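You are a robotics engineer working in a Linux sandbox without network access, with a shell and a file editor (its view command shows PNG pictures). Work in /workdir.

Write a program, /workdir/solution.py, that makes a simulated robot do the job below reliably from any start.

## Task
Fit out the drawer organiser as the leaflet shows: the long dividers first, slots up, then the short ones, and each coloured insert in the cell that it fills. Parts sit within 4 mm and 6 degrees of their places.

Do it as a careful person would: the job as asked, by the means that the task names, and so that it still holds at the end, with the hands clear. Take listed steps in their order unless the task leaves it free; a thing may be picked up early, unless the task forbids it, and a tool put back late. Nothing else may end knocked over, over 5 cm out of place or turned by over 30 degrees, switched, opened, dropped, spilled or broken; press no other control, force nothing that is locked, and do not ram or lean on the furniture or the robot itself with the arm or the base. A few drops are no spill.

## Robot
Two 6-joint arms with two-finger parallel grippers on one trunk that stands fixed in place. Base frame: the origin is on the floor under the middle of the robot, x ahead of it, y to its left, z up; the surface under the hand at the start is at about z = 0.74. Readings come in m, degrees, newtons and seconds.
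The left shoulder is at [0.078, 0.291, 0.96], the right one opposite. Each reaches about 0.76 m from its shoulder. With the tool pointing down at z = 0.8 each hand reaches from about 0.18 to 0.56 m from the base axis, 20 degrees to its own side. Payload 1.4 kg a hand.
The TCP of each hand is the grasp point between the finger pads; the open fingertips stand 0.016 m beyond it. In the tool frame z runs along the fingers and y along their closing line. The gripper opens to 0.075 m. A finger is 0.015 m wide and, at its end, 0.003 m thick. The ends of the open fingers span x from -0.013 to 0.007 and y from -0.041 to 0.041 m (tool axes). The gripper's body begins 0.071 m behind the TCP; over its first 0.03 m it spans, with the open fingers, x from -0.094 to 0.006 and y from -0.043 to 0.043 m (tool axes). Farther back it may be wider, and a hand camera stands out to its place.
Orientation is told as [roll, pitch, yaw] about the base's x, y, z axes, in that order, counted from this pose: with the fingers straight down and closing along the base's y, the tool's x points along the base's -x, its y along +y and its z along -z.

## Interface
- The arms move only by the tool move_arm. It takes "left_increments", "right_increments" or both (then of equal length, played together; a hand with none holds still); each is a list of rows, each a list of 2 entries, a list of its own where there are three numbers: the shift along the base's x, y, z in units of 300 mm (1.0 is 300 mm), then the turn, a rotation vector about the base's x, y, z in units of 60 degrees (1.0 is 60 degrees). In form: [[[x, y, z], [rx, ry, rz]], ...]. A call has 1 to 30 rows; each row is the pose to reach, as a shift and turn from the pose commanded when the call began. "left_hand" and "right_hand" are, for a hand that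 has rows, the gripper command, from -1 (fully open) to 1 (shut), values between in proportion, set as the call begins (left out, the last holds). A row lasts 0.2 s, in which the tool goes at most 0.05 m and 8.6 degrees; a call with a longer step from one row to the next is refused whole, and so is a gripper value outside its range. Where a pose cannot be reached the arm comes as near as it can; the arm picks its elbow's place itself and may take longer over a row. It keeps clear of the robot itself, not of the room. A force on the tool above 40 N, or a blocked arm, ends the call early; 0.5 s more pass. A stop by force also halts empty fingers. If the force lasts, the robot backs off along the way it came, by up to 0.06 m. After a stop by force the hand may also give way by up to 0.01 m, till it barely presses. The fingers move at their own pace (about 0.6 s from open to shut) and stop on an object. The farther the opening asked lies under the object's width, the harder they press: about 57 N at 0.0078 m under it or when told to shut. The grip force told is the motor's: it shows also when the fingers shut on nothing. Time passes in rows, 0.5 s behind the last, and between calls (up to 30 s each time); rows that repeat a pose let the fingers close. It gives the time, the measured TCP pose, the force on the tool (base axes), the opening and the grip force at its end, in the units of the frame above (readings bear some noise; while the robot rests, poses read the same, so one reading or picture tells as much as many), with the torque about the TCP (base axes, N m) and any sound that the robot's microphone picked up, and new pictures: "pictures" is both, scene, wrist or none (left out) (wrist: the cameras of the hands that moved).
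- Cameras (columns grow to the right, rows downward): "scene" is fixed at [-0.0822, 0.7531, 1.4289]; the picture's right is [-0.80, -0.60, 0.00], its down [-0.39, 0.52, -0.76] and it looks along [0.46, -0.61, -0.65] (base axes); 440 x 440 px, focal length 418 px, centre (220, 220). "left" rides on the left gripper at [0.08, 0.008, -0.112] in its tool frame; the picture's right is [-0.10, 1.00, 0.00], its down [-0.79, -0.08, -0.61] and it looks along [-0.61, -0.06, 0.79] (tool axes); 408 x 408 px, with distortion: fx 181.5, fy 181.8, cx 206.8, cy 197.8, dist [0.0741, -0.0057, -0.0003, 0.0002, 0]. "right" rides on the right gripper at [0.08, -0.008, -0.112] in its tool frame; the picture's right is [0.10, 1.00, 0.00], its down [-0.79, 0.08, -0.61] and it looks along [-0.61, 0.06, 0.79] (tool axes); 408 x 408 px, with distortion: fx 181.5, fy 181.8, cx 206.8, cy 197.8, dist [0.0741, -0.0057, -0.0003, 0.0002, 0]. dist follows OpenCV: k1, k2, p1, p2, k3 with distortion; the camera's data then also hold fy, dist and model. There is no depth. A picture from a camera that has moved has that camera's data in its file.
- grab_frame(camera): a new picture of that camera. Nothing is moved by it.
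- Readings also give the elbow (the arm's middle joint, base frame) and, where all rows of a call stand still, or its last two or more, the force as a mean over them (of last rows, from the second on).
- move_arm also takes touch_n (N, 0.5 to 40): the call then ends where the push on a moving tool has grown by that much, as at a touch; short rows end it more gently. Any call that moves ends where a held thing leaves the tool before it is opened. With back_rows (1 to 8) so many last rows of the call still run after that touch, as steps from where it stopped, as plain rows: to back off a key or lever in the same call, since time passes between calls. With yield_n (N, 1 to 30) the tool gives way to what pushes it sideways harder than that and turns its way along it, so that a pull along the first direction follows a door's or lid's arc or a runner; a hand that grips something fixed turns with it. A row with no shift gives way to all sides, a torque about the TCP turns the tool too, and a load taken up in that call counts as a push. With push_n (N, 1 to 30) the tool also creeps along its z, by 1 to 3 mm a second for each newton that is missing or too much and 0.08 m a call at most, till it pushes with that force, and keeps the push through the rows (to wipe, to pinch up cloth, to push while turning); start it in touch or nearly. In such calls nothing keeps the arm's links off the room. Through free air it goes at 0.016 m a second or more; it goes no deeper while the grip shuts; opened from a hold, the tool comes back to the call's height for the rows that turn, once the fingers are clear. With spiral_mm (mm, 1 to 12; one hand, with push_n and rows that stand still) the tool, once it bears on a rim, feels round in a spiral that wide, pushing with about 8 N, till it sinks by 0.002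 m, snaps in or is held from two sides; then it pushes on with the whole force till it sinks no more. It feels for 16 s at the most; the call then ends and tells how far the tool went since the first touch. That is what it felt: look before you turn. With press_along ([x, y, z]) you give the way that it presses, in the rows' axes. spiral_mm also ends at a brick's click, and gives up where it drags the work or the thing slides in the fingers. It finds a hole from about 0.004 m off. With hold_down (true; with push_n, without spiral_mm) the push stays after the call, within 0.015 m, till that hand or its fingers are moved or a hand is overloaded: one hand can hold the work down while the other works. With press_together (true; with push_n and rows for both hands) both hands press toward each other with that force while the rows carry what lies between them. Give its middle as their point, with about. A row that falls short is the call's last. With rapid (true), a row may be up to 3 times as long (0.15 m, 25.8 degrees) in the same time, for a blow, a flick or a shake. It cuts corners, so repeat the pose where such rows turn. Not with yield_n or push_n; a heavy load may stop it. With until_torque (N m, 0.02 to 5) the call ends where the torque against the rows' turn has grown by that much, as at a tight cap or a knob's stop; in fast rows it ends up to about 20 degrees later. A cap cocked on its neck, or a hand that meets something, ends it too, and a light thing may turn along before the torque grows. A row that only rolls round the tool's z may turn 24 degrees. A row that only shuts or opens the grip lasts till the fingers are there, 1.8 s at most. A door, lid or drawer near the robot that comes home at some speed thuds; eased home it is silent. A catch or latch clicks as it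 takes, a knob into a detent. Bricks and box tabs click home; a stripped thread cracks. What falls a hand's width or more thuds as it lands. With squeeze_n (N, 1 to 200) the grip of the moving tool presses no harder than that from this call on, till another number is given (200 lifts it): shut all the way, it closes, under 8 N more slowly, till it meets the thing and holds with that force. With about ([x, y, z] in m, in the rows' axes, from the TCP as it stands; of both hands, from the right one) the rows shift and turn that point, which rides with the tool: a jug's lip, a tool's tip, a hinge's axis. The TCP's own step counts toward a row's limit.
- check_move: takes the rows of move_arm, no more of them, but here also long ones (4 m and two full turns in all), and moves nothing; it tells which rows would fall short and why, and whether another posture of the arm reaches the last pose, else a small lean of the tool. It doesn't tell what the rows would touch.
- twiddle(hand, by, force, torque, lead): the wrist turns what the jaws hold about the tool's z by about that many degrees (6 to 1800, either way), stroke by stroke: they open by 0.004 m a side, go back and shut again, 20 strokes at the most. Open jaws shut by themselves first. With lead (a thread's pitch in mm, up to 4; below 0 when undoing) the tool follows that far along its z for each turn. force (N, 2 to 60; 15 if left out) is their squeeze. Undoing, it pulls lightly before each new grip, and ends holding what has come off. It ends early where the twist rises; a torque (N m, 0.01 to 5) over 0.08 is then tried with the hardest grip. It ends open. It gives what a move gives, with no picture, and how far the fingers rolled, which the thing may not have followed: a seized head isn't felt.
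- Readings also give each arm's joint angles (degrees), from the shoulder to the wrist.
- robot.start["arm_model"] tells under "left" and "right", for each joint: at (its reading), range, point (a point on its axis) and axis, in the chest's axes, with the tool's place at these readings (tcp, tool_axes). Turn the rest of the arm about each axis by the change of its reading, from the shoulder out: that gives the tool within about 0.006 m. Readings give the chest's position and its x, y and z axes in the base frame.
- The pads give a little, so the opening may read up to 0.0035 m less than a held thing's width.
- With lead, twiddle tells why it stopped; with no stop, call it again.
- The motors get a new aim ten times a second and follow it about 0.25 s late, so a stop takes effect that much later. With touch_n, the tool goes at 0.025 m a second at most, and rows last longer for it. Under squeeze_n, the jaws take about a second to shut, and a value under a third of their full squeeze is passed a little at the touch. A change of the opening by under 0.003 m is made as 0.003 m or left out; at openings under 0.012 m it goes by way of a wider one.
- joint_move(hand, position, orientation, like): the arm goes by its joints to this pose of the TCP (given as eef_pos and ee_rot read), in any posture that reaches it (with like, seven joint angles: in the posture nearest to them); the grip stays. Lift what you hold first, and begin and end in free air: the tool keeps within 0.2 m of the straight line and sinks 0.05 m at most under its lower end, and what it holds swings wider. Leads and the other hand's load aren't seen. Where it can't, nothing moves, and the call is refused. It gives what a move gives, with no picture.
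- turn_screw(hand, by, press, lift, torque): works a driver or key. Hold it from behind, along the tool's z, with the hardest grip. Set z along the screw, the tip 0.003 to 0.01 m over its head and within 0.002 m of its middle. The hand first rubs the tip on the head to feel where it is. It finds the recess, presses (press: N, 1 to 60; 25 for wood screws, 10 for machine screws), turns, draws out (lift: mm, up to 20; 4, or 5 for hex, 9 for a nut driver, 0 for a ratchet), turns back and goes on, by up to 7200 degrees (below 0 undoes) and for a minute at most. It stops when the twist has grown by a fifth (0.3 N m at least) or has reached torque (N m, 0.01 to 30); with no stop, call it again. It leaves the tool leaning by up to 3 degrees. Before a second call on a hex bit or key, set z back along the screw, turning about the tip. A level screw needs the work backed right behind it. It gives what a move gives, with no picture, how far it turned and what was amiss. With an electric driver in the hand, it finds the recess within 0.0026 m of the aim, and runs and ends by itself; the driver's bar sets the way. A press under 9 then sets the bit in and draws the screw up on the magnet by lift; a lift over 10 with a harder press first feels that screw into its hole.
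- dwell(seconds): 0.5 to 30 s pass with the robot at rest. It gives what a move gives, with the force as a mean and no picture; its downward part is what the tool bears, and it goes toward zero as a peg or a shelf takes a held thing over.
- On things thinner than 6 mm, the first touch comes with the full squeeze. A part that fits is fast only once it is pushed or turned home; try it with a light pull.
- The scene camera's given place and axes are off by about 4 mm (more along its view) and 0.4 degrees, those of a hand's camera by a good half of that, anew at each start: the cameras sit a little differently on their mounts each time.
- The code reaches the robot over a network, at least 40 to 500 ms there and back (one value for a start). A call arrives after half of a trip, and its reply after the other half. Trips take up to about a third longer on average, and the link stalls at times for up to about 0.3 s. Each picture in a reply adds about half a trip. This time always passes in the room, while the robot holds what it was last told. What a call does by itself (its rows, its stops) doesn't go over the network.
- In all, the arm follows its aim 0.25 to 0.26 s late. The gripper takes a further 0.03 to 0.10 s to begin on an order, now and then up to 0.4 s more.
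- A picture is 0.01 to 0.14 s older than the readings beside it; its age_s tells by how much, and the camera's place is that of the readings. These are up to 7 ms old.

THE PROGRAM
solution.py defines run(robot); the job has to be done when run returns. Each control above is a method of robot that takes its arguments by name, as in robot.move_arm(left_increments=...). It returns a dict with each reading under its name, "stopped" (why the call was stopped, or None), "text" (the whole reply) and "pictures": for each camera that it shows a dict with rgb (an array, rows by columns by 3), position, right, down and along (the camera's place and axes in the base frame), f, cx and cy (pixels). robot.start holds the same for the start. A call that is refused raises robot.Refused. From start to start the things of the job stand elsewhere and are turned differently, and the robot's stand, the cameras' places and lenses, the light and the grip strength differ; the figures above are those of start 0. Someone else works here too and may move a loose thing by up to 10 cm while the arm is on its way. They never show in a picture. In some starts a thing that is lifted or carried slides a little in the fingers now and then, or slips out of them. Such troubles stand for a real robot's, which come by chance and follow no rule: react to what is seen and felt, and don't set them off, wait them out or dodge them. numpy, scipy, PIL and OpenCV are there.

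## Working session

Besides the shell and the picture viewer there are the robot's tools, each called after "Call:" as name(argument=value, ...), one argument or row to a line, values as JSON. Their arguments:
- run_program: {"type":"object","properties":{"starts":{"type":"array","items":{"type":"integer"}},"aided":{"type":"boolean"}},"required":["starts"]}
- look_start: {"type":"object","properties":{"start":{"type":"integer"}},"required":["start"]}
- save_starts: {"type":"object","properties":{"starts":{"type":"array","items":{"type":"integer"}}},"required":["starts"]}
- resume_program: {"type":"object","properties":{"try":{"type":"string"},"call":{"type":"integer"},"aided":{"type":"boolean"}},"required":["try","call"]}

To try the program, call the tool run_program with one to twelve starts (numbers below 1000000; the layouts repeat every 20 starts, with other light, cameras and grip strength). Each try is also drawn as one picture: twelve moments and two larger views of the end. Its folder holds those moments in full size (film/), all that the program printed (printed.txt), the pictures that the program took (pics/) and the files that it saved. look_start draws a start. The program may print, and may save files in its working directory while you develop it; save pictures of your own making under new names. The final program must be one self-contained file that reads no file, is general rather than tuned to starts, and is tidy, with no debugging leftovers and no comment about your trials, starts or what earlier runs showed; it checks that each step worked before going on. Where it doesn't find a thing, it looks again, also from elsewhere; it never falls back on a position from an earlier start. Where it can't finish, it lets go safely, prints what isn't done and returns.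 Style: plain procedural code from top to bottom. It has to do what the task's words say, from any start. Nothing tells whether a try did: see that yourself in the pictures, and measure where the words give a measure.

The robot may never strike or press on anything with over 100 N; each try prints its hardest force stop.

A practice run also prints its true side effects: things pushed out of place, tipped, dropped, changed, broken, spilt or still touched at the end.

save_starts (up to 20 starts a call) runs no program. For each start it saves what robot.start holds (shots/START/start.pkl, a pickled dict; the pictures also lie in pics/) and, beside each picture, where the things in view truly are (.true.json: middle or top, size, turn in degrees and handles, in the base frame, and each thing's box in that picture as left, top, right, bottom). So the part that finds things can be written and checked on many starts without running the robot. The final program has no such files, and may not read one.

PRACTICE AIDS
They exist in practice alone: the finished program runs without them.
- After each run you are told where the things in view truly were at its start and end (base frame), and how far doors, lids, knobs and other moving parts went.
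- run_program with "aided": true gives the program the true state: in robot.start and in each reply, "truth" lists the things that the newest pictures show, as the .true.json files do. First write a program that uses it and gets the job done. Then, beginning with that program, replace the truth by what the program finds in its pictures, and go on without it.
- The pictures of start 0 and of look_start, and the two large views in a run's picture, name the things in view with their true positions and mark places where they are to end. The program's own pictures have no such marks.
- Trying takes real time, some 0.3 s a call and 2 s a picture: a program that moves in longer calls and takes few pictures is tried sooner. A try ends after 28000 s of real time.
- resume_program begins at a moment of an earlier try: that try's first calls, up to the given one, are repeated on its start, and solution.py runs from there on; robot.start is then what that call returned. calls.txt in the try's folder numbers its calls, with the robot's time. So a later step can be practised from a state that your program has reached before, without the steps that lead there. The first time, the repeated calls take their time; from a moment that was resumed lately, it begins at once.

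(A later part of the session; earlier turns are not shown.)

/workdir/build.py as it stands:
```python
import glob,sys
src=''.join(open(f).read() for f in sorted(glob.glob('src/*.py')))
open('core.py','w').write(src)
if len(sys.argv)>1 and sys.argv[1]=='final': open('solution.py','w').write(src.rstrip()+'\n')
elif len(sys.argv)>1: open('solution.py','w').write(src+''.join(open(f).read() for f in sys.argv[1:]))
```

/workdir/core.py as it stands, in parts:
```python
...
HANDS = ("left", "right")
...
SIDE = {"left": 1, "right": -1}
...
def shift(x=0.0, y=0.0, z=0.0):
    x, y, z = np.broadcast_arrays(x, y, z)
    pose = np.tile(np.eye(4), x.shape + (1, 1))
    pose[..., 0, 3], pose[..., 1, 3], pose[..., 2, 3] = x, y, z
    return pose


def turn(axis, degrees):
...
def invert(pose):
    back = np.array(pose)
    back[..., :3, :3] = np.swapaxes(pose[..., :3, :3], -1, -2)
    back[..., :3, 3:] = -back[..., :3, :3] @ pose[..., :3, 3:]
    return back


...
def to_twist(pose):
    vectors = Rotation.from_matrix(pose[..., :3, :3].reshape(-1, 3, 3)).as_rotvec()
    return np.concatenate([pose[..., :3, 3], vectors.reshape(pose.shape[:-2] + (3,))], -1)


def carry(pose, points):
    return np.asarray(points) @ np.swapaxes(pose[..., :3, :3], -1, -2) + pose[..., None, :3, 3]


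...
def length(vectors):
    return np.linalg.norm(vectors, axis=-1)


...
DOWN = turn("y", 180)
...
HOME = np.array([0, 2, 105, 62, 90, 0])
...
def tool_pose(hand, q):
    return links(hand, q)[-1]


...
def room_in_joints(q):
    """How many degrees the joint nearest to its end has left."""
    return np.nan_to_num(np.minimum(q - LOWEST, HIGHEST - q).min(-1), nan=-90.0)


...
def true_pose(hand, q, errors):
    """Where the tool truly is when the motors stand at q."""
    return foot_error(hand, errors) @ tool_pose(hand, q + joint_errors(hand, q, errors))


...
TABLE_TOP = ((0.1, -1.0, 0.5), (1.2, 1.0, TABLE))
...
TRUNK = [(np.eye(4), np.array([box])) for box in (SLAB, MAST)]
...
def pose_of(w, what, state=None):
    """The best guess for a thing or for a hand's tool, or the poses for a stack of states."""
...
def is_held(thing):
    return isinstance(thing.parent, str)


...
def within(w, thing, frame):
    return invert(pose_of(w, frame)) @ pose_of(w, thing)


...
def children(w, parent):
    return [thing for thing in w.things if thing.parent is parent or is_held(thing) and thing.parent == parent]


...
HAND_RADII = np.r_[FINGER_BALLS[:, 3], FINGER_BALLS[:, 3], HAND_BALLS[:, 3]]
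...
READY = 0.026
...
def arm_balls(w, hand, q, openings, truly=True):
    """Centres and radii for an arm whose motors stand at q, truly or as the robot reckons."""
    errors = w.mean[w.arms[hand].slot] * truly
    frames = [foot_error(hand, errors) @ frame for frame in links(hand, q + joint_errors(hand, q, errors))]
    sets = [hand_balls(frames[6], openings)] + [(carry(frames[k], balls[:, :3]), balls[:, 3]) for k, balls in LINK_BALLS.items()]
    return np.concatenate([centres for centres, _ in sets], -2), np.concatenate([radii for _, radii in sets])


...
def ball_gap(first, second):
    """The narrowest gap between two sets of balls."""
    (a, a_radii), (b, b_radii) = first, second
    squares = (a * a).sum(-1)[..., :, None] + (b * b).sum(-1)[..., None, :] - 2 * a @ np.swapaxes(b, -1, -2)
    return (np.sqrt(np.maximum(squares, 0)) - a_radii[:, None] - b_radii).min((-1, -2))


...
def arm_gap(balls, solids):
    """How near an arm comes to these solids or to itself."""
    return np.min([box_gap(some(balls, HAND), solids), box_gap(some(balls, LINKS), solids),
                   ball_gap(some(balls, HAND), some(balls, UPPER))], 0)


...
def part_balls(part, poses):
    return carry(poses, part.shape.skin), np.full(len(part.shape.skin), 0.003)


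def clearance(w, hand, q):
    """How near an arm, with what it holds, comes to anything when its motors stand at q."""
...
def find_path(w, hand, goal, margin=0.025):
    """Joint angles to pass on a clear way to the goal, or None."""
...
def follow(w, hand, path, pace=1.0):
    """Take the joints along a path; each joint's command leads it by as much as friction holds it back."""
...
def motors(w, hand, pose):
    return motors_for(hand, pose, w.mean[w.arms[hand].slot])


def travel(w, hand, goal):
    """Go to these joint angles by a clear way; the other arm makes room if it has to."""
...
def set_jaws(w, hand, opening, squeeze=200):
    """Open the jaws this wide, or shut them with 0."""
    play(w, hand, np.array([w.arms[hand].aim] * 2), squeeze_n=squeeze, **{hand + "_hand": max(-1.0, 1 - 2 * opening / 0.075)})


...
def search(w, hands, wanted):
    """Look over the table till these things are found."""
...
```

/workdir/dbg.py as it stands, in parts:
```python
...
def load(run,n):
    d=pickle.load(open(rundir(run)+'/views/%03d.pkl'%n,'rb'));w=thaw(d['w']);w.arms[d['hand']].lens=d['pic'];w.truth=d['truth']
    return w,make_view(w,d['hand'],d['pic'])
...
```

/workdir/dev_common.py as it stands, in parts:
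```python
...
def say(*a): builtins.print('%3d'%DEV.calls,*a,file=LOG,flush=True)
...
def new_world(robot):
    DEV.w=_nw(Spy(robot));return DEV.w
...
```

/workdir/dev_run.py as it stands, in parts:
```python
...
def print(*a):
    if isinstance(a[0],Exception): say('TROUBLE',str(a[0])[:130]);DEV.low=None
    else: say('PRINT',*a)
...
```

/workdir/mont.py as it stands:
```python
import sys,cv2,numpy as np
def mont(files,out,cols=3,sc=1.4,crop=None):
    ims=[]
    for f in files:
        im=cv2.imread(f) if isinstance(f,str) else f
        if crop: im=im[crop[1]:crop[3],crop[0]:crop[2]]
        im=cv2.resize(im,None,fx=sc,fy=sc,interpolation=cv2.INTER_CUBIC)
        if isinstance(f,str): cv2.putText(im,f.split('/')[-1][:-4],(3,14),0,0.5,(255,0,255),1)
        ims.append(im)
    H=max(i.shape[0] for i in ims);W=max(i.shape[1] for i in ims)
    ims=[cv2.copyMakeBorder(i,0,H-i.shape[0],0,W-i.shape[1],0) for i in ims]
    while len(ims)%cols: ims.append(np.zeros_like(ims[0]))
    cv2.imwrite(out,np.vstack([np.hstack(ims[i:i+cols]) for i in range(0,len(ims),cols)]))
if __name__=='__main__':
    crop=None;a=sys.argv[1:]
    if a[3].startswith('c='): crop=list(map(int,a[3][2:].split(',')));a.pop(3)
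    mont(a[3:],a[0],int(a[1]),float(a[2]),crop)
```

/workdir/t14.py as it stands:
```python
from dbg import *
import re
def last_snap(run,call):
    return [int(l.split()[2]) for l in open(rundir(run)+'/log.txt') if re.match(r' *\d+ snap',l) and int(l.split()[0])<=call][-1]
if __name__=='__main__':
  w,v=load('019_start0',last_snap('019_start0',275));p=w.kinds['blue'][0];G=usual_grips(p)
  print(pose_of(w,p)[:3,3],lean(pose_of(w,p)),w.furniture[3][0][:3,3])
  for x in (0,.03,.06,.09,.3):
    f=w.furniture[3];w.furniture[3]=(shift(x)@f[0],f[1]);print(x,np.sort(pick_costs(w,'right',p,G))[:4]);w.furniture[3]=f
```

```bash
cd /workdir && awk '($1>=104 && $1<=110)||($1>=160 && $1<=167)||($1>=464 && $1<=471)' runs/022_start17/log.txt | grep -v "learn\|votes" | cut -c1-130; python3 - <<'E'
from t14 import *
np.set_printoptions(precision=1)
for c in (107,163,469):
    n=last_snap('022_start17',c);w,v=load('022_start17',n);L,Rr=w.arms['left'],w.arms['right']
    for truly in (True,False):
        a,b=arm_balls(w,'left',L.q,L.opening,truly),arm_balls(w,'right',Rr.q,Rr.opening,truly)
        D=length(a[0][:,None]-b[0])-a[1][:,None]-b[1];i,j=np.unravel_index(D.argmin(),D.shape)
        p=children(w,'left')[0];pb=part_balls(p,true_pose('left',L.q,w.mean[L.slot]*truly)@within(w,p,'left'))
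        print(c,n,truly,L.q,Rr.q,'gap %.0f'%(D.min()*1e3),i,j,a[0][i]*100,b[0][j]*100,'part %.0f'%(1e3*ball_gap(pb,b)))
E
```

```text
104 snap 39 right t=226 cam [21.6  6.4 94.9]
104   feet seen l 0.5 -0.5 52.0 | 0.5 -0.7 52.6
104   feet seen r 0.2 -0.2 52.1 | 0.2 -0.3 52.4
105   feet move 0.3 0.3 41.0 | 0.3 -0.5 41.4 F [-1.5, 0.4, 2.3] lead [ 0.2  0.8  0.3 -0.4  0.4  0.3]
106 snap 40 left t=230 cam [48.1 -2.  92.6]
107 snap 41 right t=230 cam [21.6  6.4 94.9]
107   feet seen l 0.5 0.1 40.9 | 0.5 -0.6 41.4
107   feet seen r 0.6 0.0 40.9 | 0.6 -0.6 41.2
108   TEXT None left hand out of reach, approached as far as the arm can: row 7 (row 7: the arm would meet the other arm; short by
108 TROUBLE the left arm was stopped: out of reach
160   feet move -1.5 -0.7 56.7 | -1.6 1.3 57.3 F [1.2, -2.4, 1.5] lead [-0.3  0.1 -0.8  0.6  0.5 -0.7]
161   feet move -0.7 -1.4 51.8 | -0.7 -2.4 50.3 F [-9.1, 5.9, -0.1] lead [ 0.1 -0.1 -0.8  0.4  0.3 -0.5]
162 snap 64 left t=336 cam [48.2 -2.5 93.2]
163 snap 65 right t=336 cam [21.6  6.4 94.7]
163     NOT SEEN rack
163     locate rack False
163   feet seen l 0.9 -0.3 51.6 | 0.9 -2.2 50.9
163   feet seen r 0.7 -0.4 51.8 | 0.8 -2.2 50.8
164   TEXT None left hand out of reach, approached as far as the arm can: row 5 (row 5: the arm would meet the other arm; short by
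164 TROUBLE the left arm was stopped: out of reach
165   TEXT None right hand out of reach, approached as far as the arm can: row 1 (row 1: the arm would meet the other arm; short b
165 TROUBLE the right arm was stopped: out of reach
166   TEXT None right hand out of reach, approached as far as the arm can: row 1 (row 1: the arm would meet the other arm; short b
166 TROUBLE the right arm was stopped: out of reach
464 snap 176 right t=959 cam [ 41.3 -10.   91.9]
464     NOT SEEN short4
465   shut 0.0049
468 LOWER short4 right -14,0,7/0:-40 [56.  0.]
470   TEXT None left hand out of reach, approached as far as the arm can: row 6 (row 6: the arm would meet the other arm; short by
470 TROUBLE the left arm was stopped: out of reach
107 41 True [ 26.1  52.8  63.8  63.4  93.9 112.5] [ 58.7  15.9 105.5  28.2 131.9  72.1] gap 39 38 44 [ 32.9  17.4 114.2] [ 26.6   6.3 110.2] part 157
107 41 False [ 26.1  52.8  63.8  63.4  93.9 112.5] [ 58.7  15.9 105.5  28.2 131.9  72.1] gap 36 38 44 [ 32.3  17.1 114.4] [ 27.7   5.7 110.1] part 145
163 65 True [ 26.9  53.9  59.1  68.5  96.  113.1] [ 59.6  15.3 107.6  18.8 131.4  62.5] gap 35 38 44 [ 32.9  17.  114.1] [ 26.    6.5 110.9] part 152
163 65 False [ 26.9  53.9  59.1  68.5  96.  113.1] [ 59.6  15.3 107.6  18.8 131.4  62.5] gap 30 38 44 [ 32.2  16.7 114.4] [ 27.1   6.  110.8] part 139
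469 176 True [ 19.2  13.7 113.8  33.5  54.4 -63.3] [ 36.   33.   87.9  36.5  53.2 -49. ] gap 31 21 10 [37.5 10.6 99.8] [37.2  4.6 99.6] part 7
469 176 False [ 19.2  13.7 113.8  33.5  54.4 -63.3] [ 36.   33.   87.9  36.5  53.2 -49. ] gap 31 21 10 [37.1 10.2 99.9] [37.8  4.1 99.9] part 5
```

```bash
cd /workdir && cat > dev_x.py <<'E'
import re
def run(robot):
    try:
        w=new_world(robot);rng=np.random.default_rng(int(abs(robot.start['left_eef_pos'][1])*1e4));out=[]
        w.furniture.append((shift(z=.12),np.array([TABLE_TOP])));w.furniture.append((shift(.58,0,.74)@turn('y',33),np.array([((0,-.8,0),(.2,.8,.33))])))
        def draws(h,n=4000):
            u=lambda a,b:rng.uniform(a,b,n)
            q=motors(w,h,shift(u(.25,.5),SIDE[h]*u(-.12,.15),u(.9,1.02))@turn('z',u(-180,180))@turn('y',u(-50,25))@turn('x',u(-35,35))@DOWN)
            q=q[room_in_joints(q)>10];return q[clearance(w,h,q)>.06]
        for h in HANDS: set_jaws(w,h,READY)
        for k in range(7):
            for h in HANDS: travel(w,h,HOME)
            travel(w,'right',draws('right')[0])
            for m in range(4):
                q=draws('left');B=arm_balls(w,'right',w.arms['right'].aim,READY,False);g=ball_gap(arm_balls(w,'left',q,READY,False),B);q=q[g<.09]
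                path=find_path(w,'left',q[0],.05) if len(q) else None
                if not path: continue
                follow(w,'left',path);a=w.arms['left'];P=tool_pose('left',a.aim)
                ends=a.aim+rng.normal(0,14,(300,6));ends=ends[room_in_joints(ends)>5]
                ends=ends[(ball_gap(arm_balls(w,'left',ends,READY,False),B)<-.01)&(arm_gap(arm_balls(w,'left',ends,READY,False),TRUNK)>.01)][:9]
                for e in ends:
                    Q=np.linspace(a.aim,e,31)[1:];T=tool_pose('left',Q)
                    t=robot.check_move(left_increments=np.stack([(T[:,:3,3]-P[:3,3])/.3,np.degrees(to_twist(T@invert(P))[:,3:])/60],1).tolist())['text']
                    f=re.search(r'\(row (\d+): the arm would meet the other',t)
                    if f:
                        i=int(f.group(1))-1;out.append((Q[max(i-1,0)],Q[i],w.arms['right'].aim.copy()))
        pickle.dump(out,open('cal.pkl','wb'));say(len(out))
    except Exception: say(traceback.format_exc(limit=-5));pickle.dump(out,open('cal.pkl','wb'))
E
python3 build.py dev_common.py dev_x.py; awk '$1>=372 && $1<=417' runs/022_start2/log.txt | grep -v "learn case\|learn rack\|votes" | cut -c1-140 | head -50; echo; awk '$1>=460 && $1<=545' runs/022_start19/log.txt | grep "TAKE\|SETD\|TROUB\|LOWER\|shut"
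```

```text
372 snap 138 right t=559 cam [ 31.8 -23.1  85.8]
373 snap 139 left t=559 cam [ 9.7 -2.2 98.1]
373     learn blue q0.52 n60 s10 [0.2 -0.2 0.9 | 0.30 1.33 0.68]
373   feet seen r 0.4 -2.5 36.9 | -0.4 -1.5 35.9
373     learn blue q0.58 n56 s1 [-0.3 0.1 -0.1 | 0.07 -0.04 -0.13]
373   feet seen l 0.1 -2.4 36.8 | -0.7 -1.5 35.9
374   feet move -0.6 2.0 3.2 | -0.6 2.0 2.5 F [-0.6, 1.2, 0.8] lead [-0.   0.5  0.1 -0.1  0.1  0.7]
375 snap 140 right t=562 cam [ 31.9 -23.2  82.6]
376 snap 141 left t=562 cam [ 9.7 -2.2 98.1]
376     learn blue q0.51 n48 s0 [0.0 -0.0 0.0 | 0.02 -0.04 -0.05]
376   feet seen r -0.8 0.6 3.4 | -0.9 0.8 2.8
376     learn blue q0.50 n42 s0 [-0.2 0.0 -0.0 | 0.04 -0.01 -0.03]
376   feet seen l -0.9 0.7 3.4 | -1.0 0.8 2.8
380 snap 142 left t=567 cam [ 9.7 -2.2 98.1]
380     learn blue q0.55 n56 s1 [0.4 0.7 0.0 | -0.38 -0.74 0.05]
380 LOWERED [0.0 -0.0 0.0 | 0.00 0.00 0.00]
380 TAKE right yellow 15,0,15/180:-60
383 snap 143 right t=576 cam [ 56.3 -37.4  80.6]
383     learn yellow q0.75 n64 s2 [-0.6 1.0 -0.2 | 0.05 0.03 -0.10]
386 snap 144 right t=581 cam [ 58.9 -40.2  78.4]
386     learn yellow q0.65 n51 s1 [-0.4 0.8 0.0 | 0.03 0.01 -0.07]
387   shut 0.0656
389 snap 145 right t=585 cam [ 58.6 -40.3  85.3]
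389     learn yellow q0.72 n49 s1 [-1.6 -0.0 0.3 | -0.31 0.51 -0.18]
389 SETDOWN yellow
395 snap 146 right t=601 cam [ 32.4 -54.3  79.7]
395     learn yellow q0.75 n110 s5 [3.7 -2.6 -0.5 | 6.09 3.74 -0.74]
395 TAKE right yellow -36,-17,32/90:0
398 snap 147 right t=607 cam [ 38.2 -31.4  95.6]
398     NOT SEEN yellow
398     locate yellow False
398 TROUBLE the yellow part is not where it should be
406 snap 148 right t=620 cam [ 32.6 -36.7  97.2]
408 snap 149 left t=624 cam [42.4 31.5 98.3]
408 HUNT yellow [ 452.52 -407.59  779.68]
410 snap 150 right t=626 cam [ 44.6 -46.8 100.8]
412 snap 151 right t=631 cam [ 40.5 -43.6 101. ]
414 snap 152 right t=637 cam [ 44.7 -34.5 100.5]
416 snap 153 left t=641 cam [ 35.  -18.4 112.6]
416 FOUND yellow [ 395. -407.  835.] hd -127 lean 125 off 3 51.0 56
416 TROUBLE the yellow part is not where it should be

461 LOWERED [0.0 0.0 0.0 | 0.00 0.00 0.00]
461 TAKE right green 0,22,32/180:-14
470   shut 0.0023
472 SETDOWN green
478 TAKE right green 0,22,32/180:0
487 TROUBLE the green part has moved
500 TAKE right green 0,-22,32/180:0
510   shut 0.0023
512 SETDOWN green
518 TAKE right green 0,22,32/0:0
526   shut 0.0023
528 SETDOWN green
534 TAKE right green 0,-22,32/0:0
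541   shut 0.0023
543 SETDOWN green
```

Call:
run_program(
  starts=[4],
  aided=true,
)

```text
start 4: the program ran to its end; ended at 7 s after 4 calls; force stops 0; side effects: none; picture: runs/024_start4/film.png
truly, at the start (base frame, m): bamboo case middle [0.402, 0.073, 0.769], turned -5.0 degrees; long divider middle [0.401, 0.493, 0.774], turned 0.0 degrees; long divider middle [0.402, 0.445, 0.774], turned -180.0 degrees; short divider middle [0.402, 0.397, 0.774], turned 0.0 degrees; short divider middle [0.402, 0.349, 0.774], turned 0.0 degrees; short divider middle [0.402, 0.301, 0.774], turned -180.0 degrees; red insert middle [0.42, -0.359, 0.783], turned 2.0 degrees; yellow insert middle [0.506, -0.316, 0.783], turned 111.0 degrees; green insert middle [0.342, -0.371, 0.783], turned 104.0 degrees; blue insert middle [0.472, -0.157, 0.783], turned 159.0 degrees; bin board middle [0.402, -0.267, 0.744], turned -83.0 degrees; divider board middle [0.402, 0.397, 0.752], turned -90.0 degrees
truly, at the end (base frame, m): bamboo case middle [0.402, 0.073, 0.769], turned -5.0 degrees; long divider middle [0.401, 0.493, 0.774], turned 0.0 degrees; long divider middle [0.402, 0.445, 0.774], turned -180.0 degrees; short divider middle [0.402, 0.397, 0.774], turned 0.0 degrees; short divider middle [0.402, 0.349, 0.774], turned 0.0 degrees; short divider middle [0.402, 0.301, 0.774], turned -180.0 degrees; red insert middle [0.42, -0.359, 0.783], turned 2.0 degrees; yellow insert middle [0.506, -0.316, 0.783], turned 111.0 degrees; green insert middle [0.342, -0.371, 0.783], turned 104.0 degrees; blue insert middle [0.472, -0.157, 0.783], turned 159.0 degrees; bin board middle [0.402, -0.267, 0.744], turned -83.0 degrees; divider board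 middle [0.402, 0.397, 0.752], turned -90.0 degrees
```

```bash
cd /workdir && tail -4 runs/024_start4/log.txt | cut -c1-200; python3 dbg.py 022_start2 1 144r 145r 146r 146 147r 148r 150r 153r
```

```text
    travel(w,'right',draws('right')[0])
                     ~~~~~~~~~~~~~~^^^
IndexError: index 0 is out of bounds for axis 0 with size 0
```

View /workdir/v/a.png

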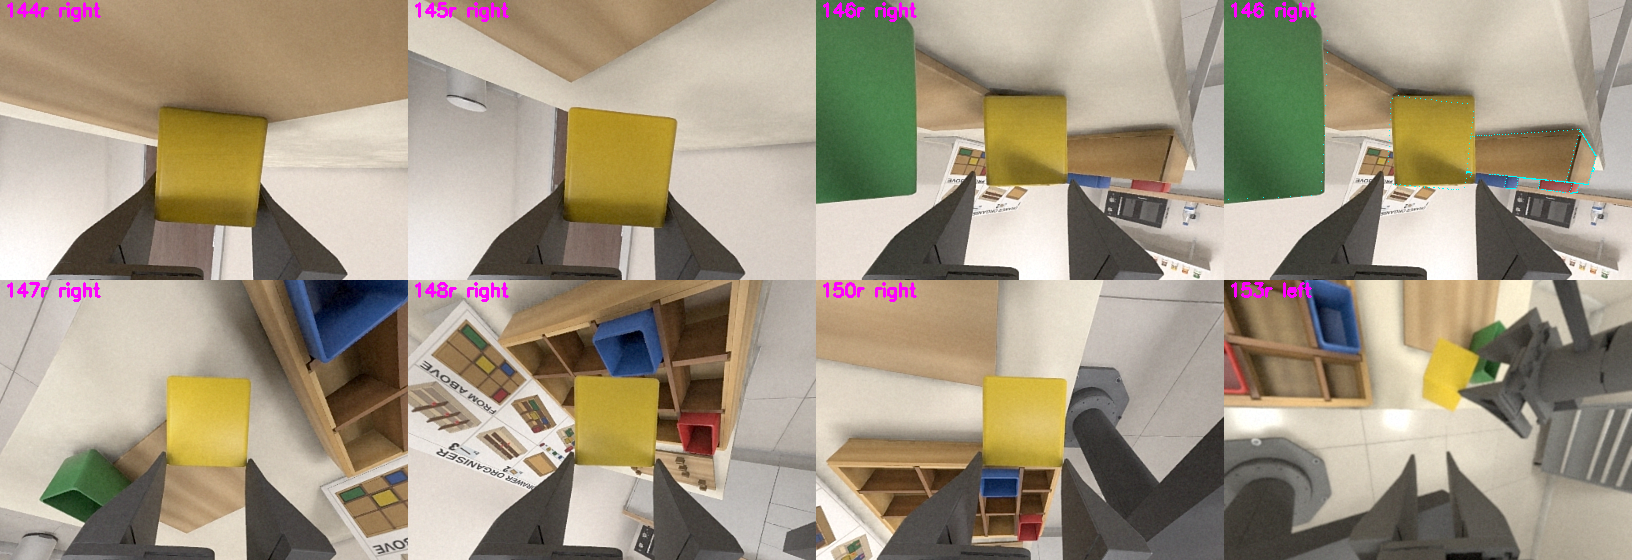

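```bash
cd /workdir && f(){ echo "== $1"; awk -v a=$2 -v b=$3 '$1>=a && $1<=b' runs/022_start$1/log.txt | grep -v "votes\|learn case\|learn rack" | cut -c1-110; }; f 10 248 266; f 19 34 44; f 17 380 396; f 19 196 200; sed -i 's/return q\[clearance(w,h,q)>.06\]/return q[clearance(w,h,q)>.025]/; s/path=find_path(w,.left.,q\[0\],.05)/q=q[g[g<.09]>.05];path=find_path(w,"left",q[0],.045)/' dev_x.py; python3 build.py dev_common.py dev_x.py
```

```text
== 10
248 snap 91 left t=370 cam [31.6 21.2 79.7]
248     learn short3 q0.44 n86 s11 [0.3 -0.5 -0.1 | -0.00 -0.02 0.36]
249   shut 0.0051
251 snap 92 left t=374 cam [31.3 21.3 87.3]
251     learn short3 q0.69 n25 s0 [-0.1 -0.2 0.1 | -0.04 -0.05 0.05]
251 HANDOVER short3 [ 0.38 -0.05  0.93] hd -55 lean 4
255 snap 93 right t=382 cam [ 23.8 -16.2 102.8]
255     learn short3 q0.78 n204 s3 [1.2 -0.3 1.2 | 0.40 -0.30 -0.15]
256 snap 94 left t=382 cam [25.6 13.9 95.2]
256     learn short3 q0.75 n25 s0 [0.0 0.0 -0.0 | 0.01 -0.00 0.01]
256 TAKE right short3 75,0,9/180:13
259 snap 95 right t=388 cam [ 44.2 -14.7 110.2]
259     learn short3 q0.75 n126 s4 [1.2 -0.3 -1.7 | -1.04 -0.14 -0.10]
262 snap 96 right t=392 cam [ 45.3 -15.2 106. ]
262     learn short3 q0.58 n96 s13 [-2.7 -1.6 -5.3 | -1.60 3.30 0.04]
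264 snap 97 right t=394 cam [ 45.6 -15.4 104.9]
264     learn short3 q0.62 n92 s8 [-0.6 -0.7 6.1 | -1.42 0.81 0.27]
266 snap 98 right t=397 cam [ 46.2 -15.4 105.1]
266     learn short3 q0.61 n92 s13 [-0.3 -0.8 4.7 | -1.82 1.46 -0.00]
266 TROUBLE the right hand does not get to the short part
== 19
 34 snap 11 left t=78 cam [44.1 41.8 91.5]
 34     learn long0 q0.71 n129 s0 [0.2 0.0 0.0 | -0.01 -0.00 -0.07]
 36 snap 12 left t=79 cam [44.4 42.4 91.6]
 36     learn long0 q0.75 n127 s0 [-0.0 -0.0 0.0 | 0.05 -0.00 0.03]
 42 snap 13 left t=88 cam [45.5 42.6 87.2]
 42     learn long0 q0.62 n116 s0 [0.0 -0.0 0.0 | 0.01 0.01 0.02]
 43 TROUBLE the left hand missed the long part
== 17
380 snap 149 left t=790 cam [37.1 41.1 90.8]
380     learn short2 q0.57 n210 s0 [-0.0 0.1 0.0 | 0.13 -0.00 0.02]
388 snap 150 left t=806 cam [38.2 41.1 86.4]
388     learn short2 q0.50 n170 s1 [-0.0 -0.1 -0.0 | -0.10 -0.00 -0.01]
392 snap 151 left t=813 cam [38.1 41.1 86.4]
392     learn short2 q0.47 n168 s0 [-0.0 -0.0 -0.0 | -0.02 0.00 0.02]
396 snap 152 left t=820 cam [38.2 41.1 86.4]
396     learn short2 q0.45 n168 s0 [-0.0 -0.0 -0.0 | -0.01 -0.00 0.00]
396 TROUBLE the left hand does not get to the short part
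== 19
198 snap 75 left t=328 cam [24.  18.5 82.9]
198     learn short4 q0.74 n76 s1 [-0.4 3.0 0.8 | 0.96 -1.02 1.42]
200 snap 76 left t=330 cam [23.1 19.8 82.3]
200     NOT SEEN short4
200 TROUBLE the short part is not where it should be
```

Call:
run_program(
  starts=[4],
  aided=true,
)

```text
start 4: the program ran to its end; ended at 191 s after 273 calls; force stops 0; side effects: none; picture: runs/025_start4/film.png
truly, at the start (base frame, m): bamboo case middle [0.402, 0.073, 0.769], turned -5.0 degrees; long divider middle [0.401, 0.493, 0.774], turned 0.0 degrees; long divider middle [0.402, 0.445, 0.774], turned -180.0 degrees; short divider middle [0.402, 0.397, 0.774], turned 0.0 degrees; short divider middle [0.402, 0.349, 0.774], turned 0.0 degrees; short divider middle [0.402, 0.301, 0.774], turned -180.0 degrees; red insert middle [0.42, -0.359, 0.783], turned 2.0 degrees; yellow insert middle [0.506, -0.316, 0.783], turned 111.0 degrees; green insert middle [0.342, -0.371, 0.783], turned 104.0 degrees; blue insert middle [0.472, -0.157, 0.783], turned 159.0 degrees; bin board middle [0.402, -0.267, 0.744], turned -83.0 degrees; divider board middle [0.402, 0.397, 0.752], turned -90.0 degrees
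truly, at the end (base frame, m): bamboo case middle [0.402, 0.073, 0.769], turned -5.0 degrees; long divider middle [0.401, 0.493, 0.774], turned 0.0 degrees; long divider middle [0.402, 0.445, 0.774], turned -180.0 degrees; short divider middle [0.402, 0.397, 0.774], turned 0.0 degrees; short divider middle [0.402, 0.349, 0.774], turned 0.0 degrees; short divider middle [0.402, 0.301, 0.774], turned -180.0 degrees; red insert middle [0.42, -0.359, 0.783], turned 2.0 degrees; yellow insert middle [0.506, -0.316, 0.783], turned 111.0 degrees; green insert middle [0.342, -0.371, 0.783], turned 104.0 degrees; blue insert middle [0.472, -0.157, 0.783], turned 159.0 degrees; bin board middle [0.402, -0.267, 0.744], turned -83.0 degrees; leaflet middle [0.724, 0.087, 0.873], turned -83.0 degrees
```

```bash
cd /workdir && tail -3 runs/025_start4/log.txt | cut -c1-150; python3 - <<'E'
from t14 import *
np.set_printoptions(precision=1)
C=pickle.load(open('runs/025_start4/cal.pkl','rb'));w,_=load('022_start17',3);res={}
def grp(i): return 'fing' if i<22 else 'palm' if i<28 else 'motor' if i<30 else 'cam' if i<34 else 'upper' if i<37 else 'fore' if i<43 else 'wrist'
print(len(HAND_RADII))
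for ok,bad,r in C:
    a,b=arm_balls(w,'left',(ok+bad)/2,READY,False),arm_balls(w,'right',r,READY,False)
    D=length(a[0][:,None]-b[0])-a[1][:,None]-b[1];i,j=np.unravel_index(D.argmin(),D.shape)
    res.setdefault(tuple(sorted((grp(i),grp(j)))),[]).append(D.min()*1e3)
for k,v in sorted(res.items()): print(k,len(v),np.percentile(v,[0,50,90,100]))
# hand misses in the two failed approaches
for run,ns in (('022_start17',(150,151,152)),('022_start19',(13,)),('022_start10',(96,97,98))):
    for n in ns:
        w,v=load(run,n);a=w.arms[v.hand];p=[t for t in w.dividers if t.parent is w.rack or is_held(t)]
        p=min(p,key=lambda t:abs(carry(invert(pose_of(w,t)),pose_of(w,v.hand)[None,:3,3])[0,1]))
        print(run,n,a.q,a.aim-a.q,'tcp in part',(invert(pose_of(w,p))@pose_of(w,v.hand))[:3,3]*1e3,a.opening,a.leads.round(1).tolist())
E
grep -B1 -A1 "TAKE" runs/022_start17/log.txt | awk '$1>370 && $1<382 && /TAKE/'; grep TAKE runs/022_start19/log.txt | head -2; python3 dbg.py 022_start19 1 13 14r 75 76
```

```text
 56 134
34
('cam', 'fing') 3 [-32.8 -12.2   9.5  15. ]
('cam', 'fore') 2 [-5.7  7.2 17.5 20.1]
('cam', 'motor') 2 [-41.8 -23.5  -8.8  -5.2]
('cam', 'palm') 5 [-36.9 -31.5  -5.2   3.2]
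('cam', 'wrist') 8 [-37.2 -15.6  -7.4  -2.8]
('fing', 'fing') 4 [-25.9 -18.3  -9.2  -5.6]
('fing', 'fore') 2 [11.6 12.  12.3 12.4]
('fing', 'motor') 7 [-27.9 -10.6   0.6   6.5]
('fing', 'palm') 29 [-29.2 -18.1  -5.7   2.4]
('fing', 'wrist') 8 [-7.9  0.5  9.5  9.9]
('fore', 'fore') 1 [-2. -2. -2. -2.]
('fore', 'palm') 4 [-16.   -1.8   4.    6.2]
('fore', 'wrist') 23 [-10.6   2.5  16.2  18.9]
('motor', 'palm') 5 [-20.5  -7.9   7.    7.1]
('motor', 'wrist') 5 [-10.9  -9.3  -2.6  -0.4]
('palm', 'palm') 9 [-37.5 -24.4  -6.1   0.7]
('palm', 'wrist') 9 [-20.   -2.    0.2   1.5]
('wrist', 'wrist') 8 [-9.9 -6.9 -4.1 -2.6]
022_start17 150 [-13.2  44.3  90.6  29.5  89.1 -12.7] [-0.2  1.1 -3.6  3.8 -0.6  0.9] tcp in part [-19.3  -1.5   0. ] 0.0262 [[-0.3, -0.7, -1.4, 0.5, -0.7, -0.3], [0.3, 1.2, 0.4, 1.5, 0.4, 1.0]]
022_start17 151 [-13.3  44.4  90.6  29.5  89.  -12.6] [-0.2  1.1 -3.6  3.9 -0.8  0.8] tcp in part [-19.2  -0.9  -0.5] 0.0262 [[-0.4, -0.6, -1.4, 0.5, -0.9, 0.0], [0.3, 1.2, 0.4, 1.5, 0.4, 1.0]]
022_start17 152 [-12.9  44.3  90.6  29.5  89.  -12.7] [ 0.1  1.1 -3.5  3.9 -0.8  0.9] tcp in part [-18.5  -1.7   0.4] 0.0262 [[-0.4, -0.6, -1.4, 0.5, -0.9, 0.1], [0.2, 1.2, 0.4, 1.5, 0.4, 0.9]]
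022_start19 13 [-11.8  61.8  55.   46.4  90.8  -8. ] [ 0.2 -1.4  1.5 -0.7  0.6  0.2] tcp in part [120.7  -0.4   7.7] 0.0262 [[-0.3, -1.0, -0.4, -0.4, -0.4, -0.3], [0.4, 1.2, 1.0, 0.3, 0.6, 0.3]]
022_start10 96 [ 38.5  28.9  81.3  65.  103.4 -89.3] [-0.1  0.7  0.6 -0.6  0.8 -0.3] tcp in part [74.9  0.2  9.6] 0.026 [[-0.3, -0.7, -0.4, -0.5, -0.4, -0.4], [0.3, 0.7, 0.5, 0.5, 0.7, 0.3]]
022_start10 97 [ 37.8  29.8  81.1  65.4 100.3 -90.3] [-0.3  1.  -0.7  0.6 -0.5 -0.3] tcp in part [74.1 -0.5 10.2] 0.026 [[-0.4, -0.7, -0.6, -0.5, -0.5, -0.4], [0.3, 0.9, 0.5, 0.5, 0.7, 0.3]]
022_start10 98 [ 37.3  31.1  78.   68.8  99.3 -91. ] [-0.1  0.7 -0.4  0.4 -0.3 -0.4] tcp in part [75.6 -0.2  8.4] 0.026 [[-0.3, -0.7, -0.5, -0.5, -0.4, -0.4], [0.3, 0.8, 0.5, 0.5, 0.7, 0.3]]
375 TAKE left short2 -15,0,9/0:-14
 31 TAKE left long0 120,0,9/0:-14
 56 TAKE left long0 30,0,9/0:0
```

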